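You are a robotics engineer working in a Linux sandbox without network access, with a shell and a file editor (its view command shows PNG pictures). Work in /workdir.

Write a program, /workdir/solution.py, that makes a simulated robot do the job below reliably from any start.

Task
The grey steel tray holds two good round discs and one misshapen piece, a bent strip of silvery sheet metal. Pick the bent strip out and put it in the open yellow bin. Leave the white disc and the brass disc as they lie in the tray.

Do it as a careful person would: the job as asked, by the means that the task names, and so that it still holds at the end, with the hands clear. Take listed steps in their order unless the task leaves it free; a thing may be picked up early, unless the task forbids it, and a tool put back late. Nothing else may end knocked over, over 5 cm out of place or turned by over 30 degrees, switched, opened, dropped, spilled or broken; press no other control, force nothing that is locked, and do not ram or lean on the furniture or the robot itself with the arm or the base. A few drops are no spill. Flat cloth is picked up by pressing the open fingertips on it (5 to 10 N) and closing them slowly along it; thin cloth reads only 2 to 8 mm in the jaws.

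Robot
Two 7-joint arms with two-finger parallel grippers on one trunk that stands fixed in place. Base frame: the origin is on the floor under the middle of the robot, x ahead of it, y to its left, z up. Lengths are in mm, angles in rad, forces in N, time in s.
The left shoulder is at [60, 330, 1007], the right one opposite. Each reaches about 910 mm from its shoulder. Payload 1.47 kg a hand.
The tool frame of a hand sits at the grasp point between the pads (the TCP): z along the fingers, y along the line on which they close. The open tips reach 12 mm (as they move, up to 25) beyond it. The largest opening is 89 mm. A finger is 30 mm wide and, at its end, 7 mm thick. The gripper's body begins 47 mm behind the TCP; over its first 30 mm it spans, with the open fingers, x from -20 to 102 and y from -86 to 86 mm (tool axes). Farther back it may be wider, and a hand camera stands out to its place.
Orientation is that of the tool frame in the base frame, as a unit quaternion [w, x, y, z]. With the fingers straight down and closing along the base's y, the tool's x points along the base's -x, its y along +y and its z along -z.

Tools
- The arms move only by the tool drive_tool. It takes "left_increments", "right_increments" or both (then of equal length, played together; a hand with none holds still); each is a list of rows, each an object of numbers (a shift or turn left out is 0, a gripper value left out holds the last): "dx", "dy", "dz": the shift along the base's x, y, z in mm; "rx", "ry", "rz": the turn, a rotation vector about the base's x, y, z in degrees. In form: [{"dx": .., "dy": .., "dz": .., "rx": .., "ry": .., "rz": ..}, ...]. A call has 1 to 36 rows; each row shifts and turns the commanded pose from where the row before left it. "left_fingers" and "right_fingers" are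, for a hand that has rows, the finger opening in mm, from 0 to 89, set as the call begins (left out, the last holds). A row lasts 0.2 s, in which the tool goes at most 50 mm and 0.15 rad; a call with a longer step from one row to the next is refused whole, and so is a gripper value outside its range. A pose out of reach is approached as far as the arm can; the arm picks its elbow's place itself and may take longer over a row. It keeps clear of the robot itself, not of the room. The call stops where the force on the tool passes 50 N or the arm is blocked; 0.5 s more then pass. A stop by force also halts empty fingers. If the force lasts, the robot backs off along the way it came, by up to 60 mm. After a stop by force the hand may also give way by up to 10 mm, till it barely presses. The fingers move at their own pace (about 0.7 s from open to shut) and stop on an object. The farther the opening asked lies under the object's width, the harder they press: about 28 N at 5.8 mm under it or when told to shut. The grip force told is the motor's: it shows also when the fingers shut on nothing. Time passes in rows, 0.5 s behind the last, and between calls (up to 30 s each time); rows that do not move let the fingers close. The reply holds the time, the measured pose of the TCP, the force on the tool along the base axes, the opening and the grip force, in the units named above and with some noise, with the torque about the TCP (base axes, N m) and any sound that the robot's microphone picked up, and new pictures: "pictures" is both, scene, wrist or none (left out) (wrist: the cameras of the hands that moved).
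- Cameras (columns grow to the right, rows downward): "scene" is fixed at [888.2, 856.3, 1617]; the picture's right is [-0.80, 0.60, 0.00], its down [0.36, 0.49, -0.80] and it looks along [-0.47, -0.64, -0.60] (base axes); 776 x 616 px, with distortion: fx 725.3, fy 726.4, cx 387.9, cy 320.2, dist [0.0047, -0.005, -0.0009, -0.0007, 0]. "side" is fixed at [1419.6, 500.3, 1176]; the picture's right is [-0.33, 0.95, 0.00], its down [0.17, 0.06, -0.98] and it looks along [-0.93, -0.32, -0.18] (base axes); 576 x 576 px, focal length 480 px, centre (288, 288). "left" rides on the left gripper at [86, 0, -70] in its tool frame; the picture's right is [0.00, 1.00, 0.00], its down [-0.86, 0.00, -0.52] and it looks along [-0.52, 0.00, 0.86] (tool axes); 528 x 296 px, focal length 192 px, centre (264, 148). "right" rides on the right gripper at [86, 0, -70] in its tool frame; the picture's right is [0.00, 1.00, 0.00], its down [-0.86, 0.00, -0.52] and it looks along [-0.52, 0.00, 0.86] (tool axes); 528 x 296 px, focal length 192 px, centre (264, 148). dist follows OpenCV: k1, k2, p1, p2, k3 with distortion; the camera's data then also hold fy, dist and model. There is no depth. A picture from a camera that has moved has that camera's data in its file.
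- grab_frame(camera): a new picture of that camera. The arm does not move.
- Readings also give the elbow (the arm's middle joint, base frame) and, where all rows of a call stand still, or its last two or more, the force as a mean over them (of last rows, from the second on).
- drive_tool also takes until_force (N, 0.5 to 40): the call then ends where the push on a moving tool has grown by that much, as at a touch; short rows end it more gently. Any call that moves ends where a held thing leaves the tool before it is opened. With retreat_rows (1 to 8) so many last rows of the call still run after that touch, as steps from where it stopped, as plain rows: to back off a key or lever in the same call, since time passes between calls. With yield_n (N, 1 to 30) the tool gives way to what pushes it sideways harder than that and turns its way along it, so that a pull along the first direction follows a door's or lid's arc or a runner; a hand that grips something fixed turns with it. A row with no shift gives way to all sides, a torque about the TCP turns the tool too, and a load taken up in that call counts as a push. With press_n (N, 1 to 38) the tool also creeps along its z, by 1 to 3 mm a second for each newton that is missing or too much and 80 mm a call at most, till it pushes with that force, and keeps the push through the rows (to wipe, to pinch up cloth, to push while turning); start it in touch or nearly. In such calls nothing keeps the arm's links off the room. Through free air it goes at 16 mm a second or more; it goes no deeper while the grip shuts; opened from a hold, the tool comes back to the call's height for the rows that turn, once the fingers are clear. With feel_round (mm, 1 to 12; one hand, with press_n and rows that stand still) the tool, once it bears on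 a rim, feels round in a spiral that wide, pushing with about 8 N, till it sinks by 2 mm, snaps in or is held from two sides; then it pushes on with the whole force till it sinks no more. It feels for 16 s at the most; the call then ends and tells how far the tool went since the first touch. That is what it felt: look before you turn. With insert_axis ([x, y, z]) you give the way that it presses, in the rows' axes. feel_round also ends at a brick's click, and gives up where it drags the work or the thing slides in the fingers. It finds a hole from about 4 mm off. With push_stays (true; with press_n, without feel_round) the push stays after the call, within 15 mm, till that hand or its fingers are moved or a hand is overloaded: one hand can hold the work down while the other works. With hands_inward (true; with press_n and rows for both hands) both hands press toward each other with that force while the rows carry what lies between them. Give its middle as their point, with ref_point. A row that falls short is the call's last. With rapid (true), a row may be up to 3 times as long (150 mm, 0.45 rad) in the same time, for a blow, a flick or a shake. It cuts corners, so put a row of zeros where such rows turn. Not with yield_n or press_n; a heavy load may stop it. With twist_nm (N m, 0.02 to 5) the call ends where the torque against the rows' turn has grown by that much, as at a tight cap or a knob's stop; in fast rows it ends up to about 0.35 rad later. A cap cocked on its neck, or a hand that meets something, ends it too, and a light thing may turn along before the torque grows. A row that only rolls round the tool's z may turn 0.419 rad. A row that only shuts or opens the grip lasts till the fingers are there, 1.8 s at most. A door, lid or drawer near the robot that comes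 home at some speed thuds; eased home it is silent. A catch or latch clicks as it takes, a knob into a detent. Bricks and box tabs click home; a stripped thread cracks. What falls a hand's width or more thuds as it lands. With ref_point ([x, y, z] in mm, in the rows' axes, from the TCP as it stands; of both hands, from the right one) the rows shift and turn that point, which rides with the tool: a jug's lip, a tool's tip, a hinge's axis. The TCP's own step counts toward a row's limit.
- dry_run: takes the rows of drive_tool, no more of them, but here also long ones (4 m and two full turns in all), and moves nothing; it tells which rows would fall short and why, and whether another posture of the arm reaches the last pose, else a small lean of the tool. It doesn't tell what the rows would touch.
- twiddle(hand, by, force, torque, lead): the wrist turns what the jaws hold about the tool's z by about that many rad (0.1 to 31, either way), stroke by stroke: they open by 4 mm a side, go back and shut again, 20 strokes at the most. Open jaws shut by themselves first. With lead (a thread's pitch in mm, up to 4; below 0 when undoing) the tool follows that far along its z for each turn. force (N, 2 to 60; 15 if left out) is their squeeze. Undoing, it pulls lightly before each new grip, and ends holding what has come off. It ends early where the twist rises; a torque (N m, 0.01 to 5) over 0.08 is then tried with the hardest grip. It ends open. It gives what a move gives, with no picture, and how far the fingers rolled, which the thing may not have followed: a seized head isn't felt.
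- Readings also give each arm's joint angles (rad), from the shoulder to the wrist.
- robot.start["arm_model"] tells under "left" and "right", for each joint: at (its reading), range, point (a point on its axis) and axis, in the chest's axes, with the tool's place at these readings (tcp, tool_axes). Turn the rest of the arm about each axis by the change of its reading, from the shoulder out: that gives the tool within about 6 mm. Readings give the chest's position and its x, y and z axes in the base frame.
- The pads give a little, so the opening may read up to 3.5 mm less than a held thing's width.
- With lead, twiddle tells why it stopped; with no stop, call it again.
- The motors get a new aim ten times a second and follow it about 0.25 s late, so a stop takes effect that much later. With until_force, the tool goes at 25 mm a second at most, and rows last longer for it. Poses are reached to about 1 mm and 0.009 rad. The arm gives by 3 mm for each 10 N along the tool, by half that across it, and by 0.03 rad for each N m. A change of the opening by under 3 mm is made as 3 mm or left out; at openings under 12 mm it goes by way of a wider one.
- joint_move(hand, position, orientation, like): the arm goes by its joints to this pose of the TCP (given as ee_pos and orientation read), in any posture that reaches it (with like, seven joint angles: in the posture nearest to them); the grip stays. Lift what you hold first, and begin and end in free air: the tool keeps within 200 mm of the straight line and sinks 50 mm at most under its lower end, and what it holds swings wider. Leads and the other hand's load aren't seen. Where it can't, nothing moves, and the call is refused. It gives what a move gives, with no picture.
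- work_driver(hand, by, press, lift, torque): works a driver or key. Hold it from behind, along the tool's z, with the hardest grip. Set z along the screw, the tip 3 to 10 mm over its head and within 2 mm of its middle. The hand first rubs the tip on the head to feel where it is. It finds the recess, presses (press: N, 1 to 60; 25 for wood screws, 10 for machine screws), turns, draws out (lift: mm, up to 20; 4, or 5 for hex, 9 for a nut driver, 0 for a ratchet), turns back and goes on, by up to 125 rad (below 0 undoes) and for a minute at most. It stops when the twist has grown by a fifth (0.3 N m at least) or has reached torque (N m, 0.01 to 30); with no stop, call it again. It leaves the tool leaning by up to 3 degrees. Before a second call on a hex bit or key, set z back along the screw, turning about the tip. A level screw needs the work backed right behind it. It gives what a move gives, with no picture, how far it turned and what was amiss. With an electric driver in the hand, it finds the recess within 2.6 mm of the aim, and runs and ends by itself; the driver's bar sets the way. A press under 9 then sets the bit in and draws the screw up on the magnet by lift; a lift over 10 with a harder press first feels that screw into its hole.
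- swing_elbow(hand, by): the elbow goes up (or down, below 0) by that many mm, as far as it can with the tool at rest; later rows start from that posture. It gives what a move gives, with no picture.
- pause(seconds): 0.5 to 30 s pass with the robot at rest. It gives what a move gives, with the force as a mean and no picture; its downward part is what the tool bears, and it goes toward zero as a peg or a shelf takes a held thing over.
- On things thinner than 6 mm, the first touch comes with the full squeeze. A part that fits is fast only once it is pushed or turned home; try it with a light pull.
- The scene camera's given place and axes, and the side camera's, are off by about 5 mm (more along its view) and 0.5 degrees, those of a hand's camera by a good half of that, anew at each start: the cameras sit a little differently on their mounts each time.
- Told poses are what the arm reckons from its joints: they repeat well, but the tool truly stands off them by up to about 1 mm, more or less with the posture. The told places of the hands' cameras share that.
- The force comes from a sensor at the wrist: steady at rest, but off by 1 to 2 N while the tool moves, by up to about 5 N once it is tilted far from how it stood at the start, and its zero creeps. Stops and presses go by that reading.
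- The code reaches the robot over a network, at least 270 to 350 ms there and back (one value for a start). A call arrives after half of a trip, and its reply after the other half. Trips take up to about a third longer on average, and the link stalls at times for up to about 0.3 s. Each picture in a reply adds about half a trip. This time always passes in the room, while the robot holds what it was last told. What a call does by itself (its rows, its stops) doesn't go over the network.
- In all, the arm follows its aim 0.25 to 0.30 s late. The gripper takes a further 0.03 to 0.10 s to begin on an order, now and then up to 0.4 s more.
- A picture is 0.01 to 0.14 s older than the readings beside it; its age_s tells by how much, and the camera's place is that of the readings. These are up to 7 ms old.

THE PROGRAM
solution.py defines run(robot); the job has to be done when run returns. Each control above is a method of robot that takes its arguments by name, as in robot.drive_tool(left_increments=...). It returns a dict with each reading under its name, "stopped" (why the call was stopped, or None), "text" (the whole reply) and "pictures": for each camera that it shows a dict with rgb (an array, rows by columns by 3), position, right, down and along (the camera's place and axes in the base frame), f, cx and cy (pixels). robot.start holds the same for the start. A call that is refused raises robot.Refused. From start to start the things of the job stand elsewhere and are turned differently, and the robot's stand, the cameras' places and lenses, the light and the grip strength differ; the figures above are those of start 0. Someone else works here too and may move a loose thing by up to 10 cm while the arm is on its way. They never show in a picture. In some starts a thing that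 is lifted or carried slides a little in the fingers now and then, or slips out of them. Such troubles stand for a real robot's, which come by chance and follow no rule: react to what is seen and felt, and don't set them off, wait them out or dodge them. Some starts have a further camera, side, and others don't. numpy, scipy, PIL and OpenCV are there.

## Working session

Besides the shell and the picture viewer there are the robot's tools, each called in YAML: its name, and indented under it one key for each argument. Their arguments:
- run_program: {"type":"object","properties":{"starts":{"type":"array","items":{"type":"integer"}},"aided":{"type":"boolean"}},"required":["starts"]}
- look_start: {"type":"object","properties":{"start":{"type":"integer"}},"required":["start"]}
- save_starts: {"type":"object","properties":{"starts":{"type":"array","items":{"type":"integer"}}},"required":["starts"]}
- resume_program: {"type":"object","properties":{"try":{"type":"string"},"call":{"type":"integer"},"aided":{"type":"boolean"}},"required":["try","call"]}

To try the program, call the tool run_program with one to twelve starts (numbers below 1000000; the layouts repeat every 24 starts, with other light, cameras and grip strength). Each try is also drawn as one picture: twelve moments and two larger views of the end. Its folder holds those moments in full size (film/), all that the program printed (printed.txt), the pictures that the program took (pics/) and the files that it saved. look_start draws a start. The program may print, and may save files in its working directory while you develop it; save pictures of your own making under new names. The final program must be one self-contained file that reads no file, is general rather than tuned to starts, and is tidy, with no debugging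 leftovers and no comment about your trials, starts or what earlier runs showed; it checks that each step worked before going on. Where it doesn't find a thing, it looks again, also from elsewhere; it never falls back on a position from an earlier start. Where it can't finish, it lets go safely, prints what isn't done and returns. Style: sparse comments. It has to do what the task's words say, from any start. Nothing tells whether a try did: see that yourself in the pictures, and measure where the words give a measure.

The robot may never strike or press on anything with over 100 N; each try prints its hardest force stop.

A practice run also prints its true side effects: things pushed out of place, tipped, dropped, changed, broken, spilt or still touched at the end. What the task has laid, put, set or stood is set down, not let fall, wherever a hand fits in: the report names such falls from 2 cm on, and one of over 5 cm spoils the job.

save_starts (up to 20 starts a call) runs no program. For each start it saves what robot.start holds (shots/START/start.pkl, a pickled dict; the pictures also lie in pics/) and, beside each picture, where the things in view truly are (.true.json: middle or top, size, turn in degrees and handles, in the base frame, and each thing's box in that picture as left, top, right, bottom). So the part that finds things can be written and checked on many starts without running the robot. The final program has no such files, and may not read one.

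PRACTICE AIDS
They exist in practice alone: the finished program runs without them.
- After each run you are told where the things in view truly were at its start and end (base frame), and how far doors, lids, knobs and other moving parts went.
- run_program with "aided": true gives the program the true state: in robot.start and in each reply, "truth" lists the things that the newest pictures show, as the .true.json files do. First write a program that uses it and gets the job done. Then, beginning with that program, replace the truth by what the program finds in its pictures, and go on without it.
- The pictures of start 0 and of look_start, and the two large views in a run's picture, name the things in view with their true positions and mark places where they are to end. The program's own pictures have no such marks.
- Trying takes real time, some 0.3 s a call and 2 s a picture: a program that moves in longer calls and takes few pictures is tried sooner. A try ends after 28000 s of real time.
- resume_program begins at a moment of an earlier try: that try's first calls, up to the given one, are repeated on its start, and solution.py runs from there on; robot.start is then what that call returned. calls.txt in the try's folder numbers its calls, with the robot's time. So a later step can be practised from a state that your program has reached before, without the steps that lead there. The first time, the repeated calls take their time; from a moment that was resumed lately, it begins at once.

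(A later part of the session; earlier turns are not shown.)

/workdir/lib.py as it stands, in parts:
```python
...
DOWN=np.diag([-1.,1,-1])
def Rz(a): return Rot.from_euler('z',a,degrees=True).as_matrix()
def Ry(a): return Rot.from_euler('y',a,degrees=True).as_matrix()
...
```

View /workdir/a.png

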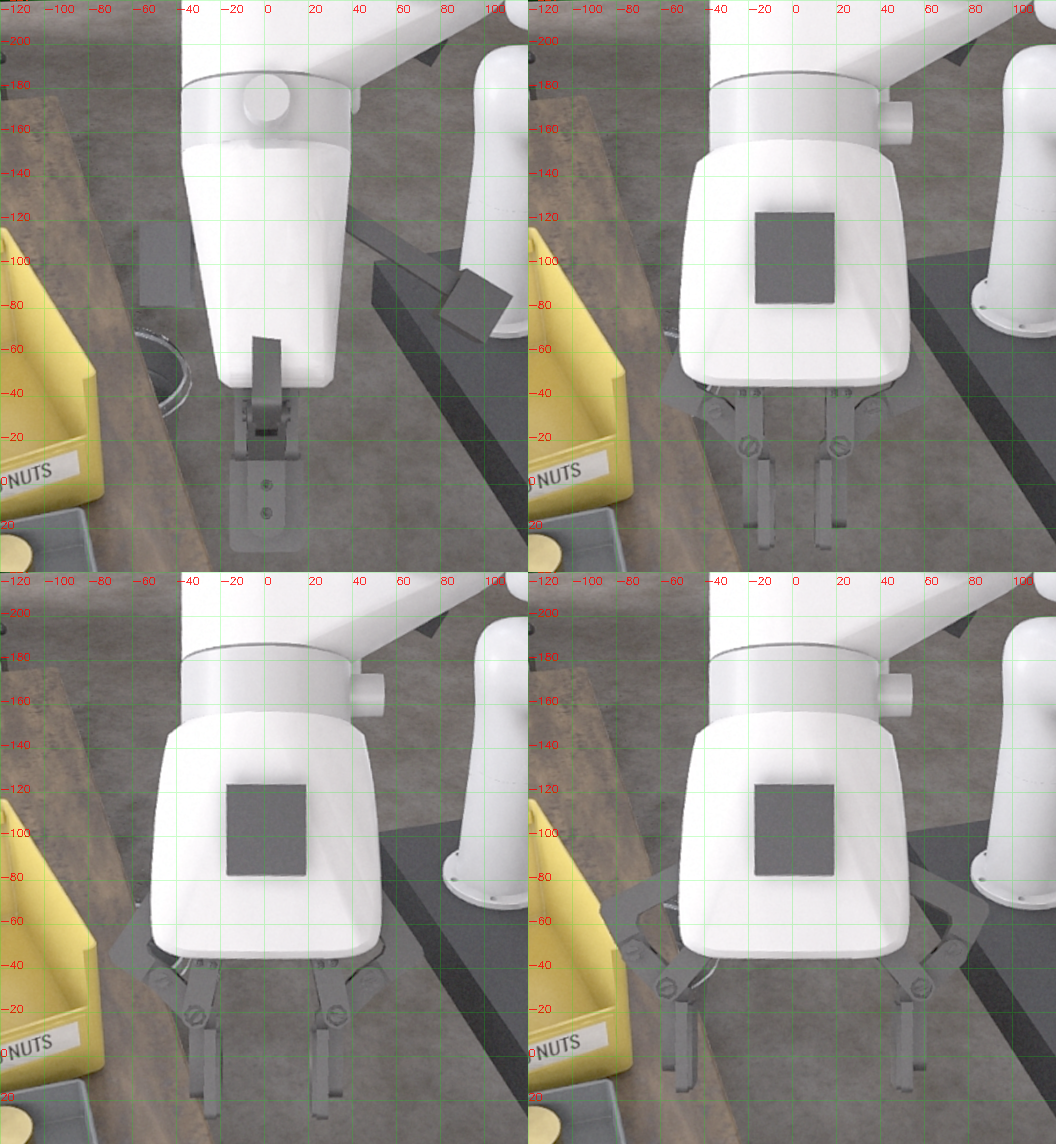

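View /workdir/b.png

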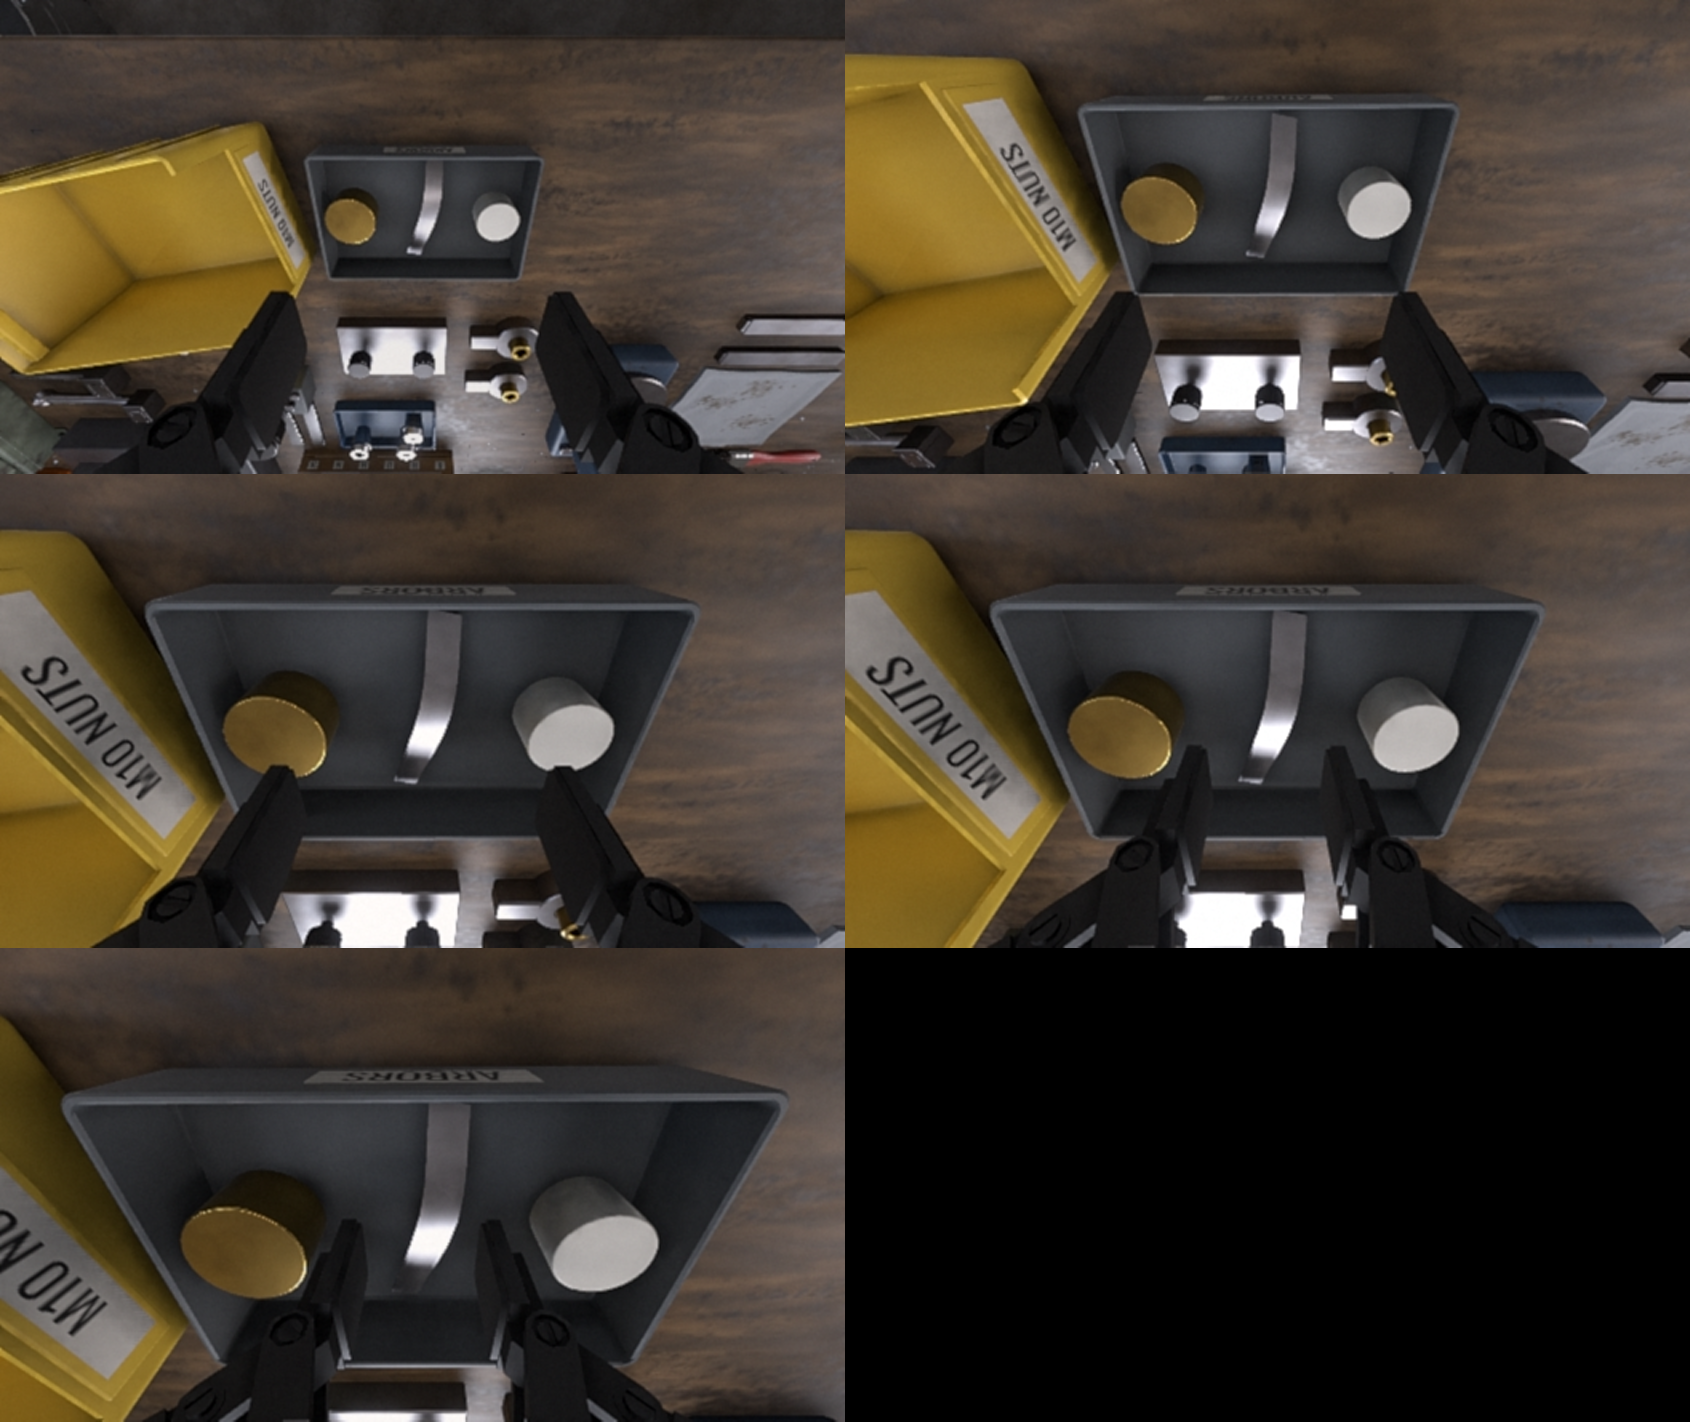

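```bash
cd /workdir; cat > geo2.py <<'E'
from lib import *
L=pickle.load(open('runs/003_start13/log.pkl','rb'))
def proj(c,P):
    d=P-c['position']; z=d@c['along']
    return np.stack([c['cx']+c['f']*(d@c['right'])/z,c['cy']+c.get('fy',c['f'])*(d@c['down'])/z],-1)
views=[(e['pic'],(650,130)) for e in L if e['cam']=='left'][1:]
for s,xy in ((13,(650,130)),(20,(700,180)),(3,(650,130)),(9,(700,130)),(12,(650,130)),(23,(650,130))):
    views.append((pickle.load(open(f'shots/{s}/start.pkl','rb'))['pictures']['scene'],xy))
out=[];S=4
def model(t,side,yaw=-10):
    x=t*54; z=865+12*(1-t*t); y=side*8.5+0*t
    return np.stack([x,y,z],-1)@Rz(yaw).T
for c,xy in views:
    y,x=np.meshgrid(np.arange(-40,40,1/S),np.arange(-75,75,1/S))
    P=np.stack([x+xy[0],y+xy[1],x*0+870],-1)
    uv=proj(c,P).astype('f4')
    im=cv2.remap(c['rgb'][...,::-1].copy(),uv[...,0]-.5,uv[...,1]-.5,cv2.INTER_CUBIC)
    im=(255*(im/255.)**0.6).astype('u1')
    for sd in(-1,1):
        Q=model(np.linspace(-1,1,15),sd)+[*xy,0]
        Q=c['position']+(Q-c['position'])*((870-c['position'][2])/(Q[:,2]-c['position'][2]))[:,None]
        for q in Q: cv2.circle(im,(int((q[1]-xy[1]+40)*S),int((q[0]-xy[0]+75)*S)),1,(0,0,255),-1)
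    out.append(im)
cv2.imwrite('a.png',np.vstack([np.hstack(out[:5]),np.hstack(out[5:])]))
# bin crops
out=[]
for s in (3,4,13,20,22,23):
    d=pickle.load(open(f'shots/{s}/start.pkl','rb'))
    import json
    t=[t for t in json.load(open(f'shots/{s}/pics/000_scene.true.json'))['things'] if t['name']=='parts bin'][0]
    c=d['pictures']['scene']; b=t['box']; cx,cy=(b[0]+b[2])//2,(b[1]+b[3])//2
    M=np.array([[2,0,320-2*cx],[0,2,320-2*cy]],float)
    im=cv2.warpAffine(c['rgb'][...,::-1].copy(),M,(640,640),flags=cv2.INTER_CUBIC)
    C=np.array([[a,b_,z] for a in(-75,75) for b_ in(-117.5,117.5) for z in(860,985)])@Rz(t['yaw']).T+[*t['centre'][:2],0]
    uv=(proj(c,C)-.5)*2+M[:,2]
    for i in range(8):
        for j in (1,2,4):
            if i&j==0: cv2.line(im,tuple(uv[i].astype(int)),tuple(uv[i|j].astype(int)),(255,0,0),1,cv2.LINE_AA)
    out.append(im)
cv2.imwrite('b.png',np.vstack([np.hstack(out[:3]),np.hstack(out[3:])]))
E
python3 geo2.py
```

```text
Traceback (most recent call last):
  File "/workdir/geo2.py", line 31, in <module>
    c=d['pictures']['scene']; b=t['box']; cx,cy=(b[0]+b[2])//2,(b[1]+b[3])//2
                                ~^^^^^^^
KeyError: 'box'
```

View /workdir/a.png

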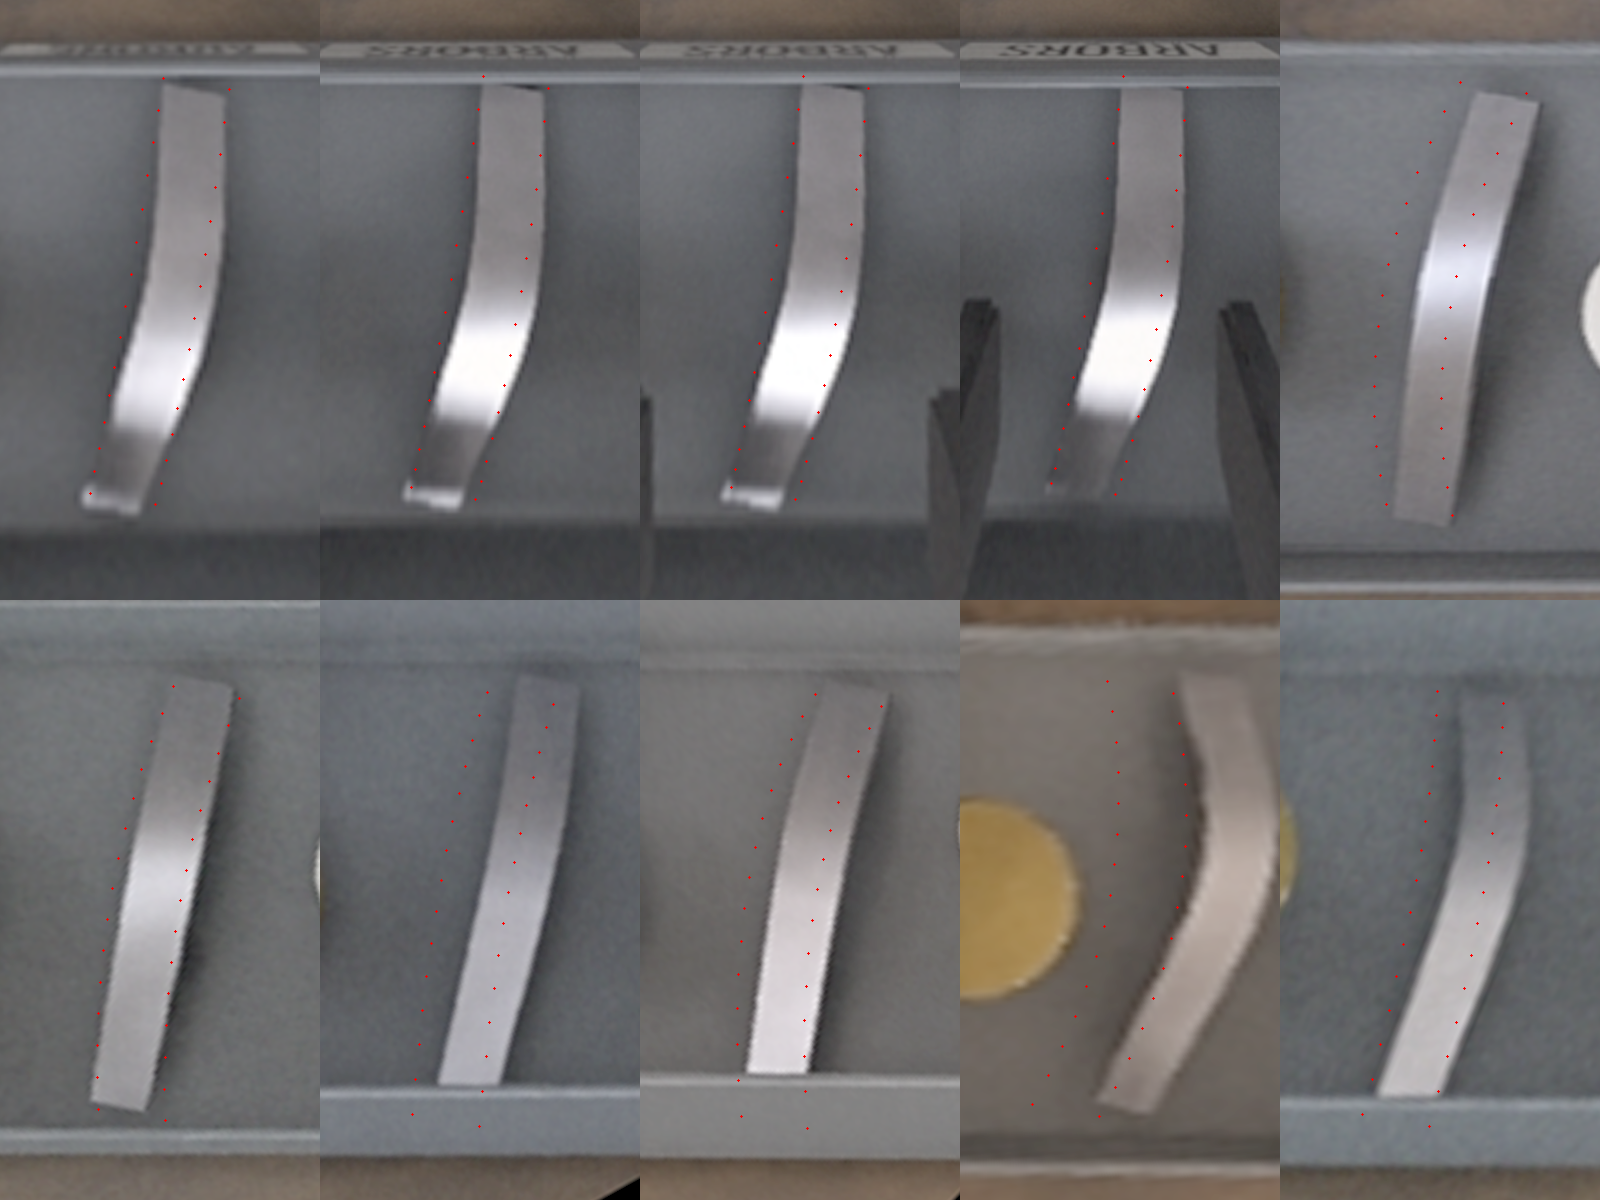

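View /workdir/b.png

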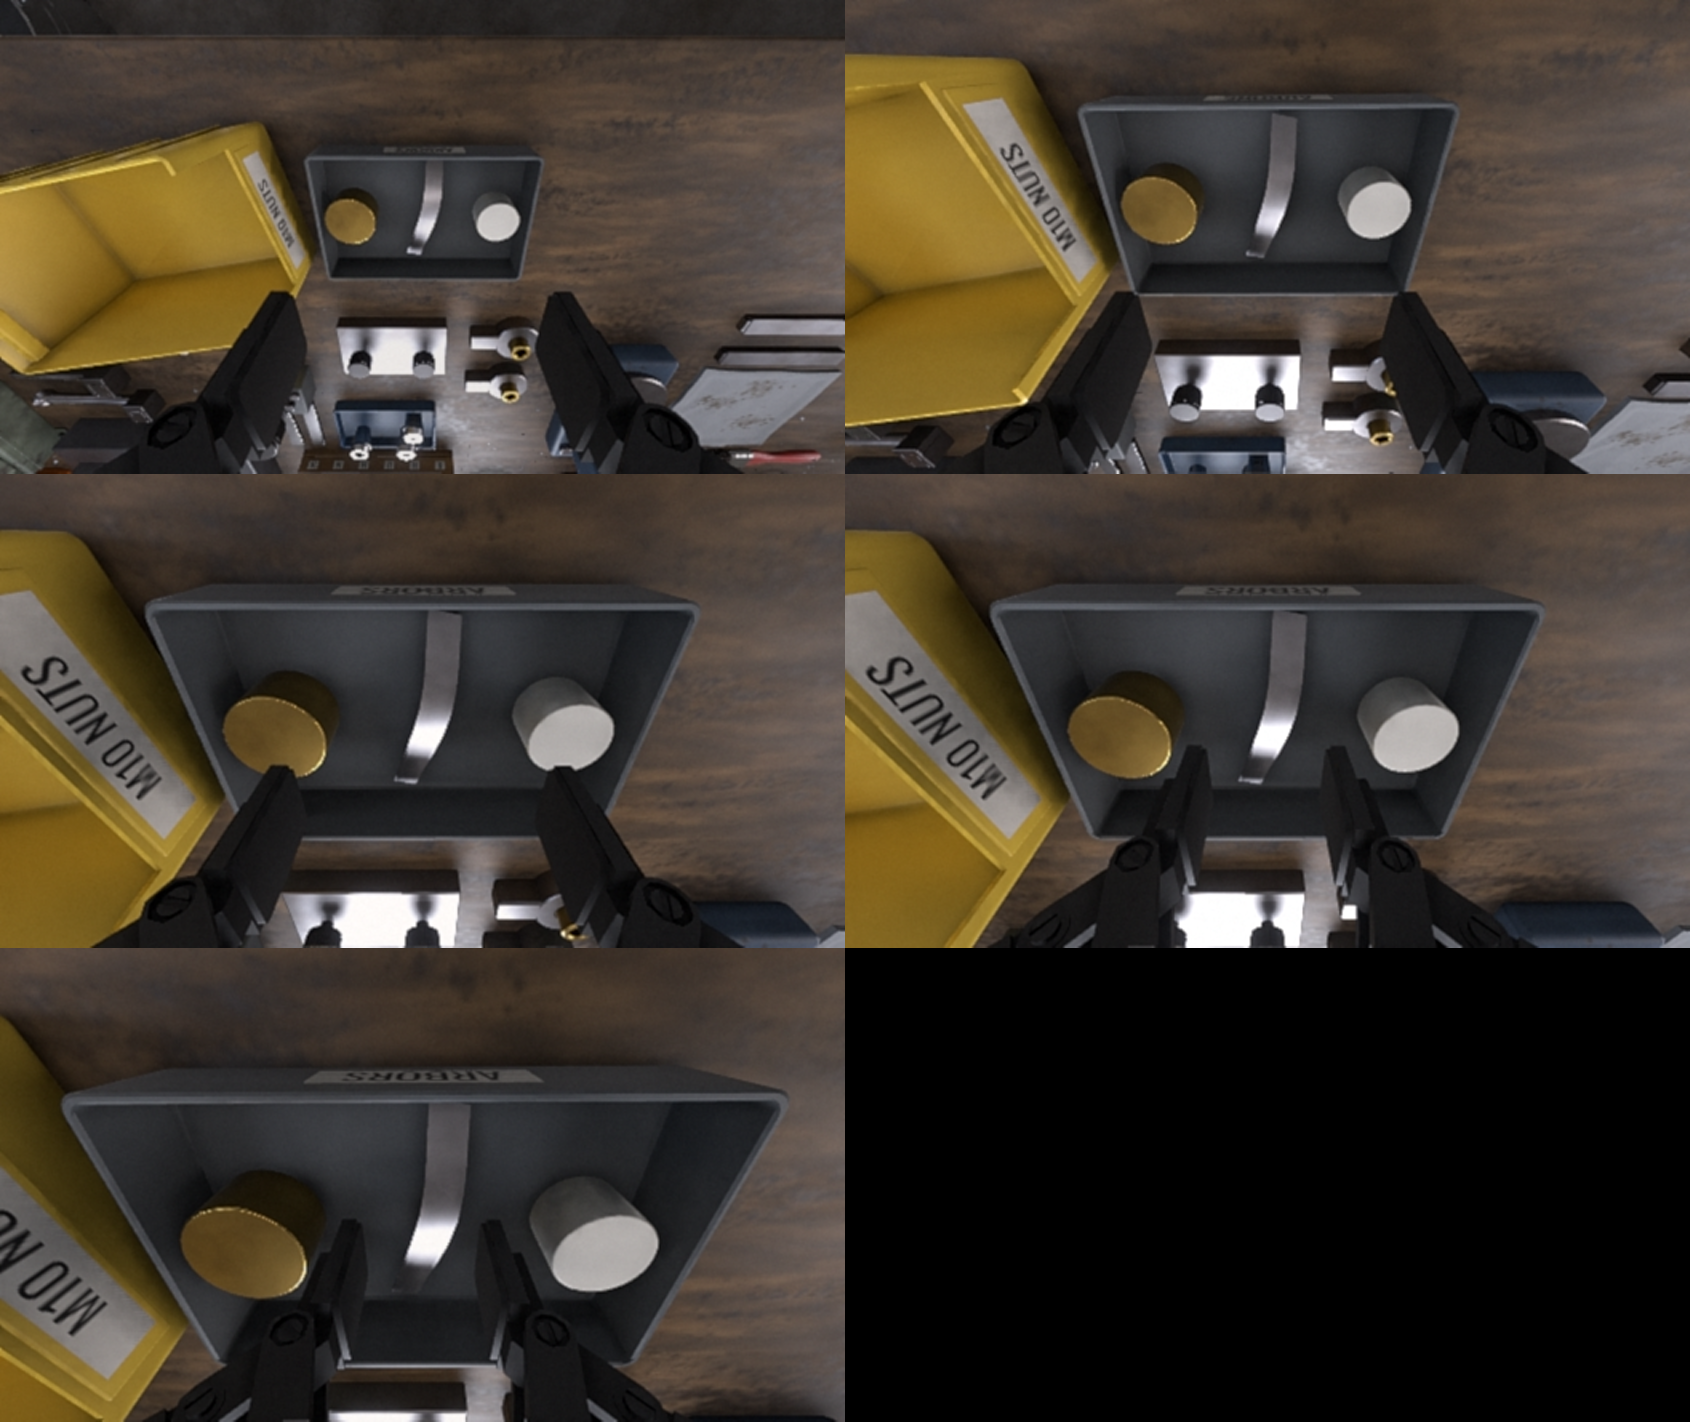

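```bash
cd /workdir; sed -i "s/if t\['name'\]=='parts bin'\]/if t['name']=='parts bin' and 'box' in t]/" geo2.py; python3 geo2.py; cat shots/13/pics/000_scene.true.json
```

```text
{"time_s": 0.0, "things": [{"name": "bent strip", "centre": [650.0, 130.0, 871.0], "size": [36.0, 109.0, 14.0], "yaw": -90.0, "tilt": 0, "foot_top_z": [864.0, 877.0], "box": [189, 492, 312, 511]}, {"name": "parts bin", "top": [656.0, -114.0, 864.0], "size": [136.0, 221.0], "yaw": -169.0}, {"name": "nylon disc", "centre": [650.0, 200.0, 879.0], "size": [40.0, 40.0, 30.0], "yaw": -90.0, "tilt": 0, "foot_top_z": [864.0, 894.0], "box": [228, 529, 280, 576]}, {"name": "brass disc", "centre": [650.0, 60.0, 879.0], "size": [48.0, 48.0, 30.0], "yaw": -90.0, "tilt": 0, "foot_top_z": [864.0, 894.0], "box": [217, 407, 271, 464]}, {"name": "parts bin", "centre": [656.0, -114.0, 922.0], "size": [150.0, 235.0, 125.0], "yaw": -169.0, "tilt": 0, "foot_top_z": [860.0, 985.0], "handles": [[634.0, -2.0, 925.0]], "box": [127, 175, 324, 406]}, {"name": "arbor tray", "centre": [650.0, 130.0, 880.0], "size": [200.0, 130.0, 40.0], "yaw": -90.0, "tilt": 0, "foot_top_z": [860.0, 900.0], "box": [170, 390, 337, 615]}]}
```

View /workdir/b.png

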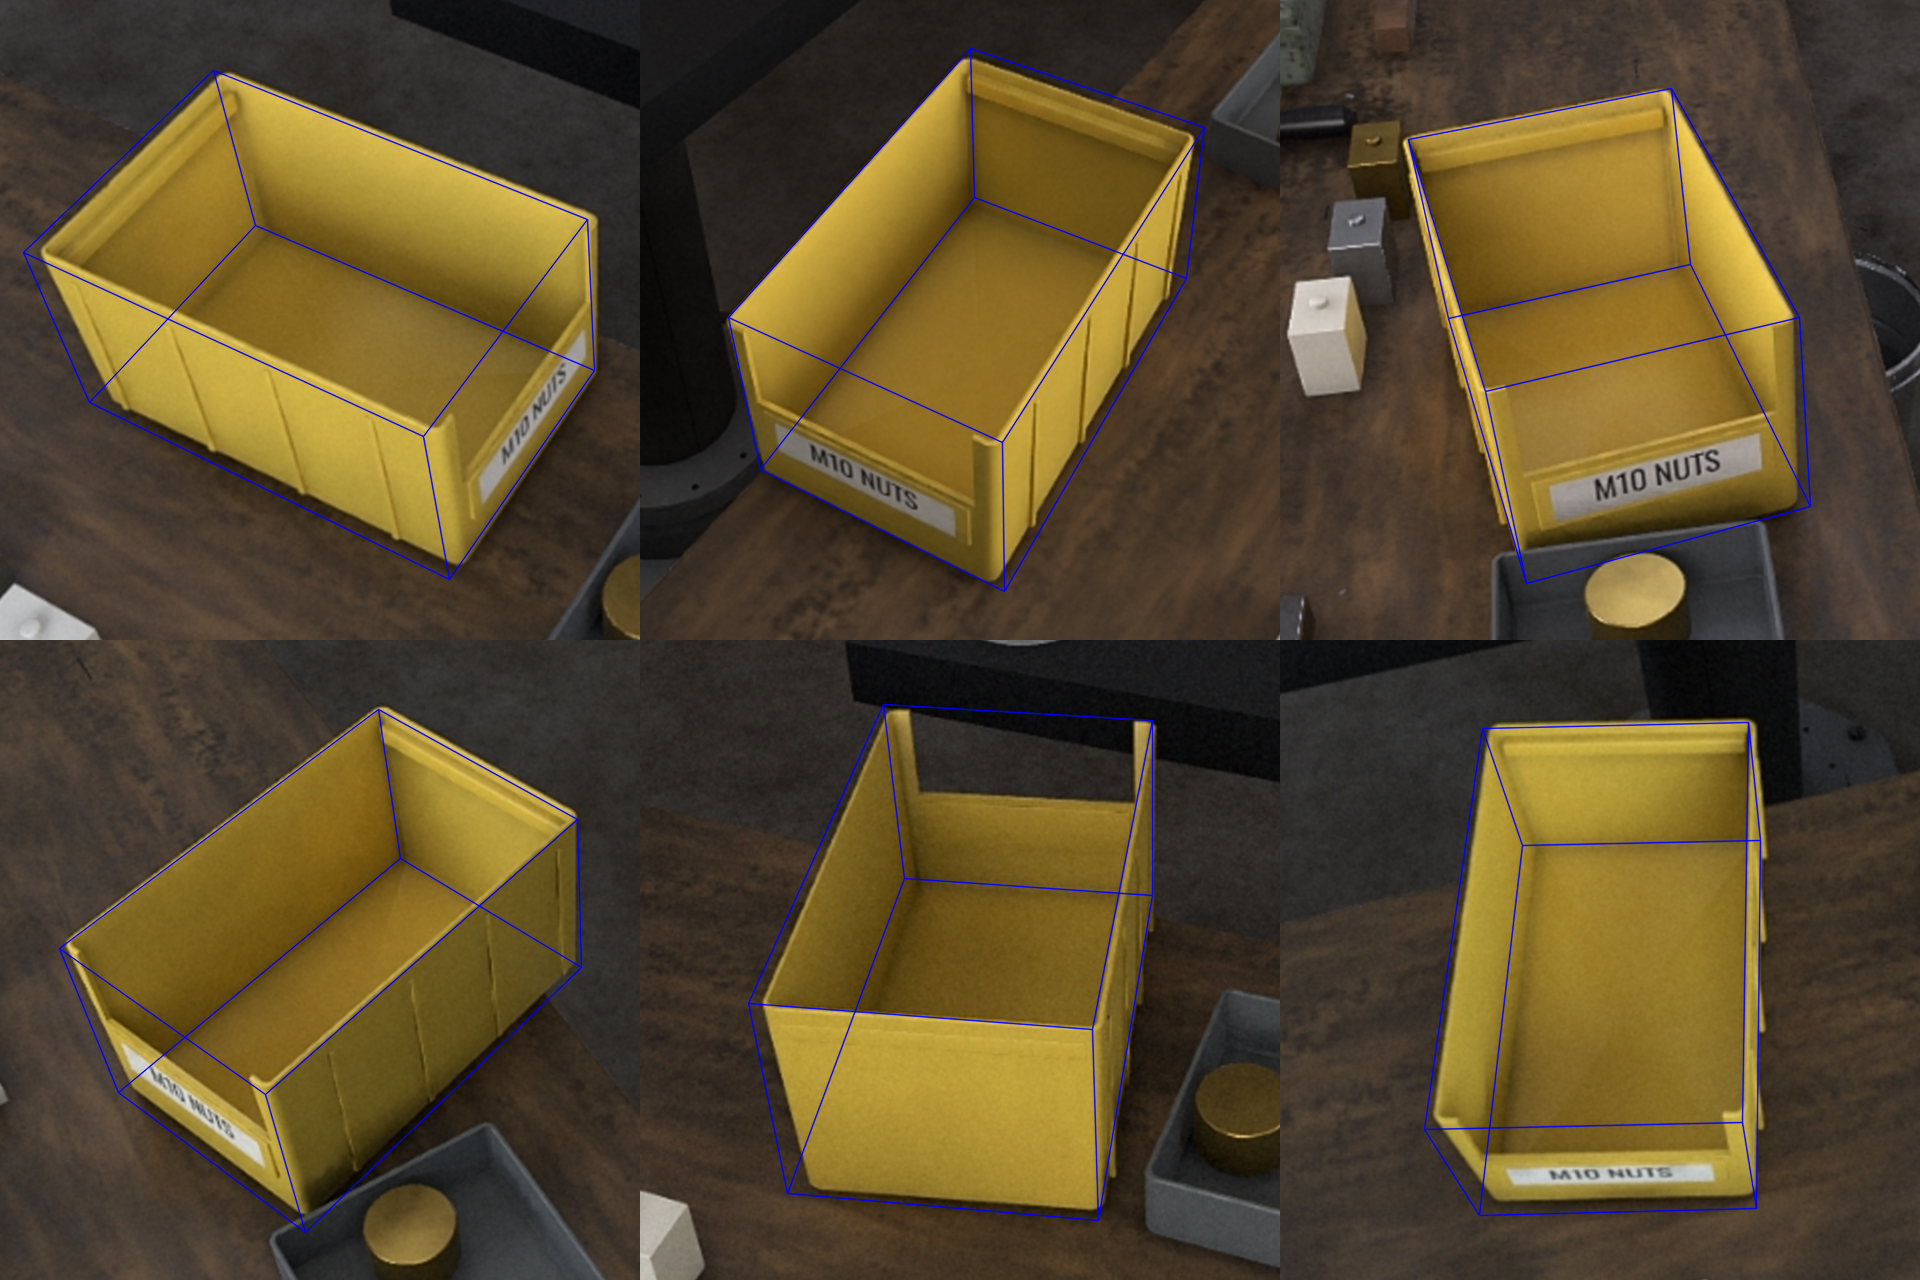

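```bash
cd /workdir; cat > reach.py <<'E'
from lib import *
import json
def truth(s):
    T={}
    for c in ('scene','left','right'):
        for t in json.load(open(f'shots/{s}/pics/000_{c}.true.json'))['things']:
            if 'centre' in t: T[t['name']]=t
    return T
def slack(h,p,R):
    S=np.array([60,330 if h=='left' else -330,1007.])
    d=p-247*R[:,2]-S; a=d@R[:,2]; r=np.linalg.norm(d-a*R[:,2])
    return 649-np.hypot(a,r-76)
def tool(y,t): return Rz(y)@Ry(-t)@DOWN
if __name__=='__main__':
  for s in range(24):
    T=truth(s); st=np.array(T['bent strip']['centre']); b=T['parts bin']
    def minp(h):
        for t in range(0,50,5):
            R=tool(-10,t); p=np.r_[st[:2],868]-22*R[:,2]
            if slack(h,p,R)>8: return t
    def minb(h):
        for t in range(0,40,5):
          for sg in (1,-1):
            for yaw in (b['yaw']+90,b['yaw']-90):
              for off in (-45,-30,-15,0,15,30,45):
                R=tool(yaw,t*sg); ax=Rz(b['yaw']+90)[:,0]
                p=np.r_[b['centre'][:2],868]+off*ax-22*R[:,2]
                if slack(h,p,R)>8 and slack(h,p+[0,0,135],R)>8: return t
    print(s,st[:2],b['centre'][:2],b['yaw'],'pick L',minp('left'),'R',minp('right'),'place L',minb('left'),'R',minb('right'))
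E
python3 reach.py
```

```text
0 [700. 180.] [668.0, -70.0] -8.0 pick L 0 R 45 place L 30 R 0
1 [650. 180.] [607.0, -84.0] -18.0 pick L 0 R 30 place L 10 R 0
2 [650. 130.] [621.0, -250.0] -91.0 pick L 0 R 15 place L 35 R 0
3 [650. 130.] [598.0, -156.0] -179.0 pick L 0 R 15 place L 15 R 0
4 [700. 130.] [612.0, -204.0] 5.0 pick L 0 R 30 place L 20 R 0
5 [650.  80.] [600.0, -264.0] -119.0 pick L 0 R 5 place L 25 R 0
6 [700. 130.] [702.0, -371.0] -164.0 pick L 0 R 30 place L None R 0
7 [650. 180.] [619.0, -155.0] -85.0 pick L 0 R 30 place L 15 R 0
8 [700. 130.] [663.0, -166.0] -164.0 pick L 0 R 30 place L 25 R 0
9 [700. 130.] [660.0, -258.0] -170.0 pick L 0 R 30 place L None R 0
10 [700. 180.] [676.0, -242.0] 25.0 pick L 0 R 45 place L 30 R 0
11 [700. 130.] [663.0, -103.0] -68.0 pick L 0 R 30 place L 25 R 0
12 [650. 130.] [616.0, -257.0] -126.0 pick L 0 R 15 place L 25 R 0
13 [650. 130.] [656.0, -114.0] -169.0 pick L 0 R 15 place L 15 R 0
14 [700. 130.] [669.0, -152.0] -28.0 pick L 0 R 30 place L None R 0
15 [650. 180.] [623.0, -192.0] -168.0 pick L 0 R 30 place L 20 R 0
16 [700.  80.] [679.0, -319.0] -142.0 pick L 0 R 20 place L None R 0
17 [750. 130.] [697.0, -205.0] -109.0 pick L 5 R 45 place L 30 R 0
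18 [700.  80.] [647.0, -143.0] -92.0 pick L 0 R 20 place L 15 R 0
19 [650. 180.] [626.0, -161.0] 95.0 pick L 0 R 30 place L 20 R 0
20 [700. 180.] [653.0, -46.0] 109.0 pick L 0 R 45 place L 5 R 0
21 [700. 130.] [646.0, -217.0] 89.0 pick L 0 R 30 place L 30 R 0
22 [700. 130.] [665.0, -87.0] -77.0 pick L 0 R 30 place L 15 R 0
23 [650. 130.] [617.0, -160.0] 75.0 pick L 0 R 15 place L 10 R 0
```

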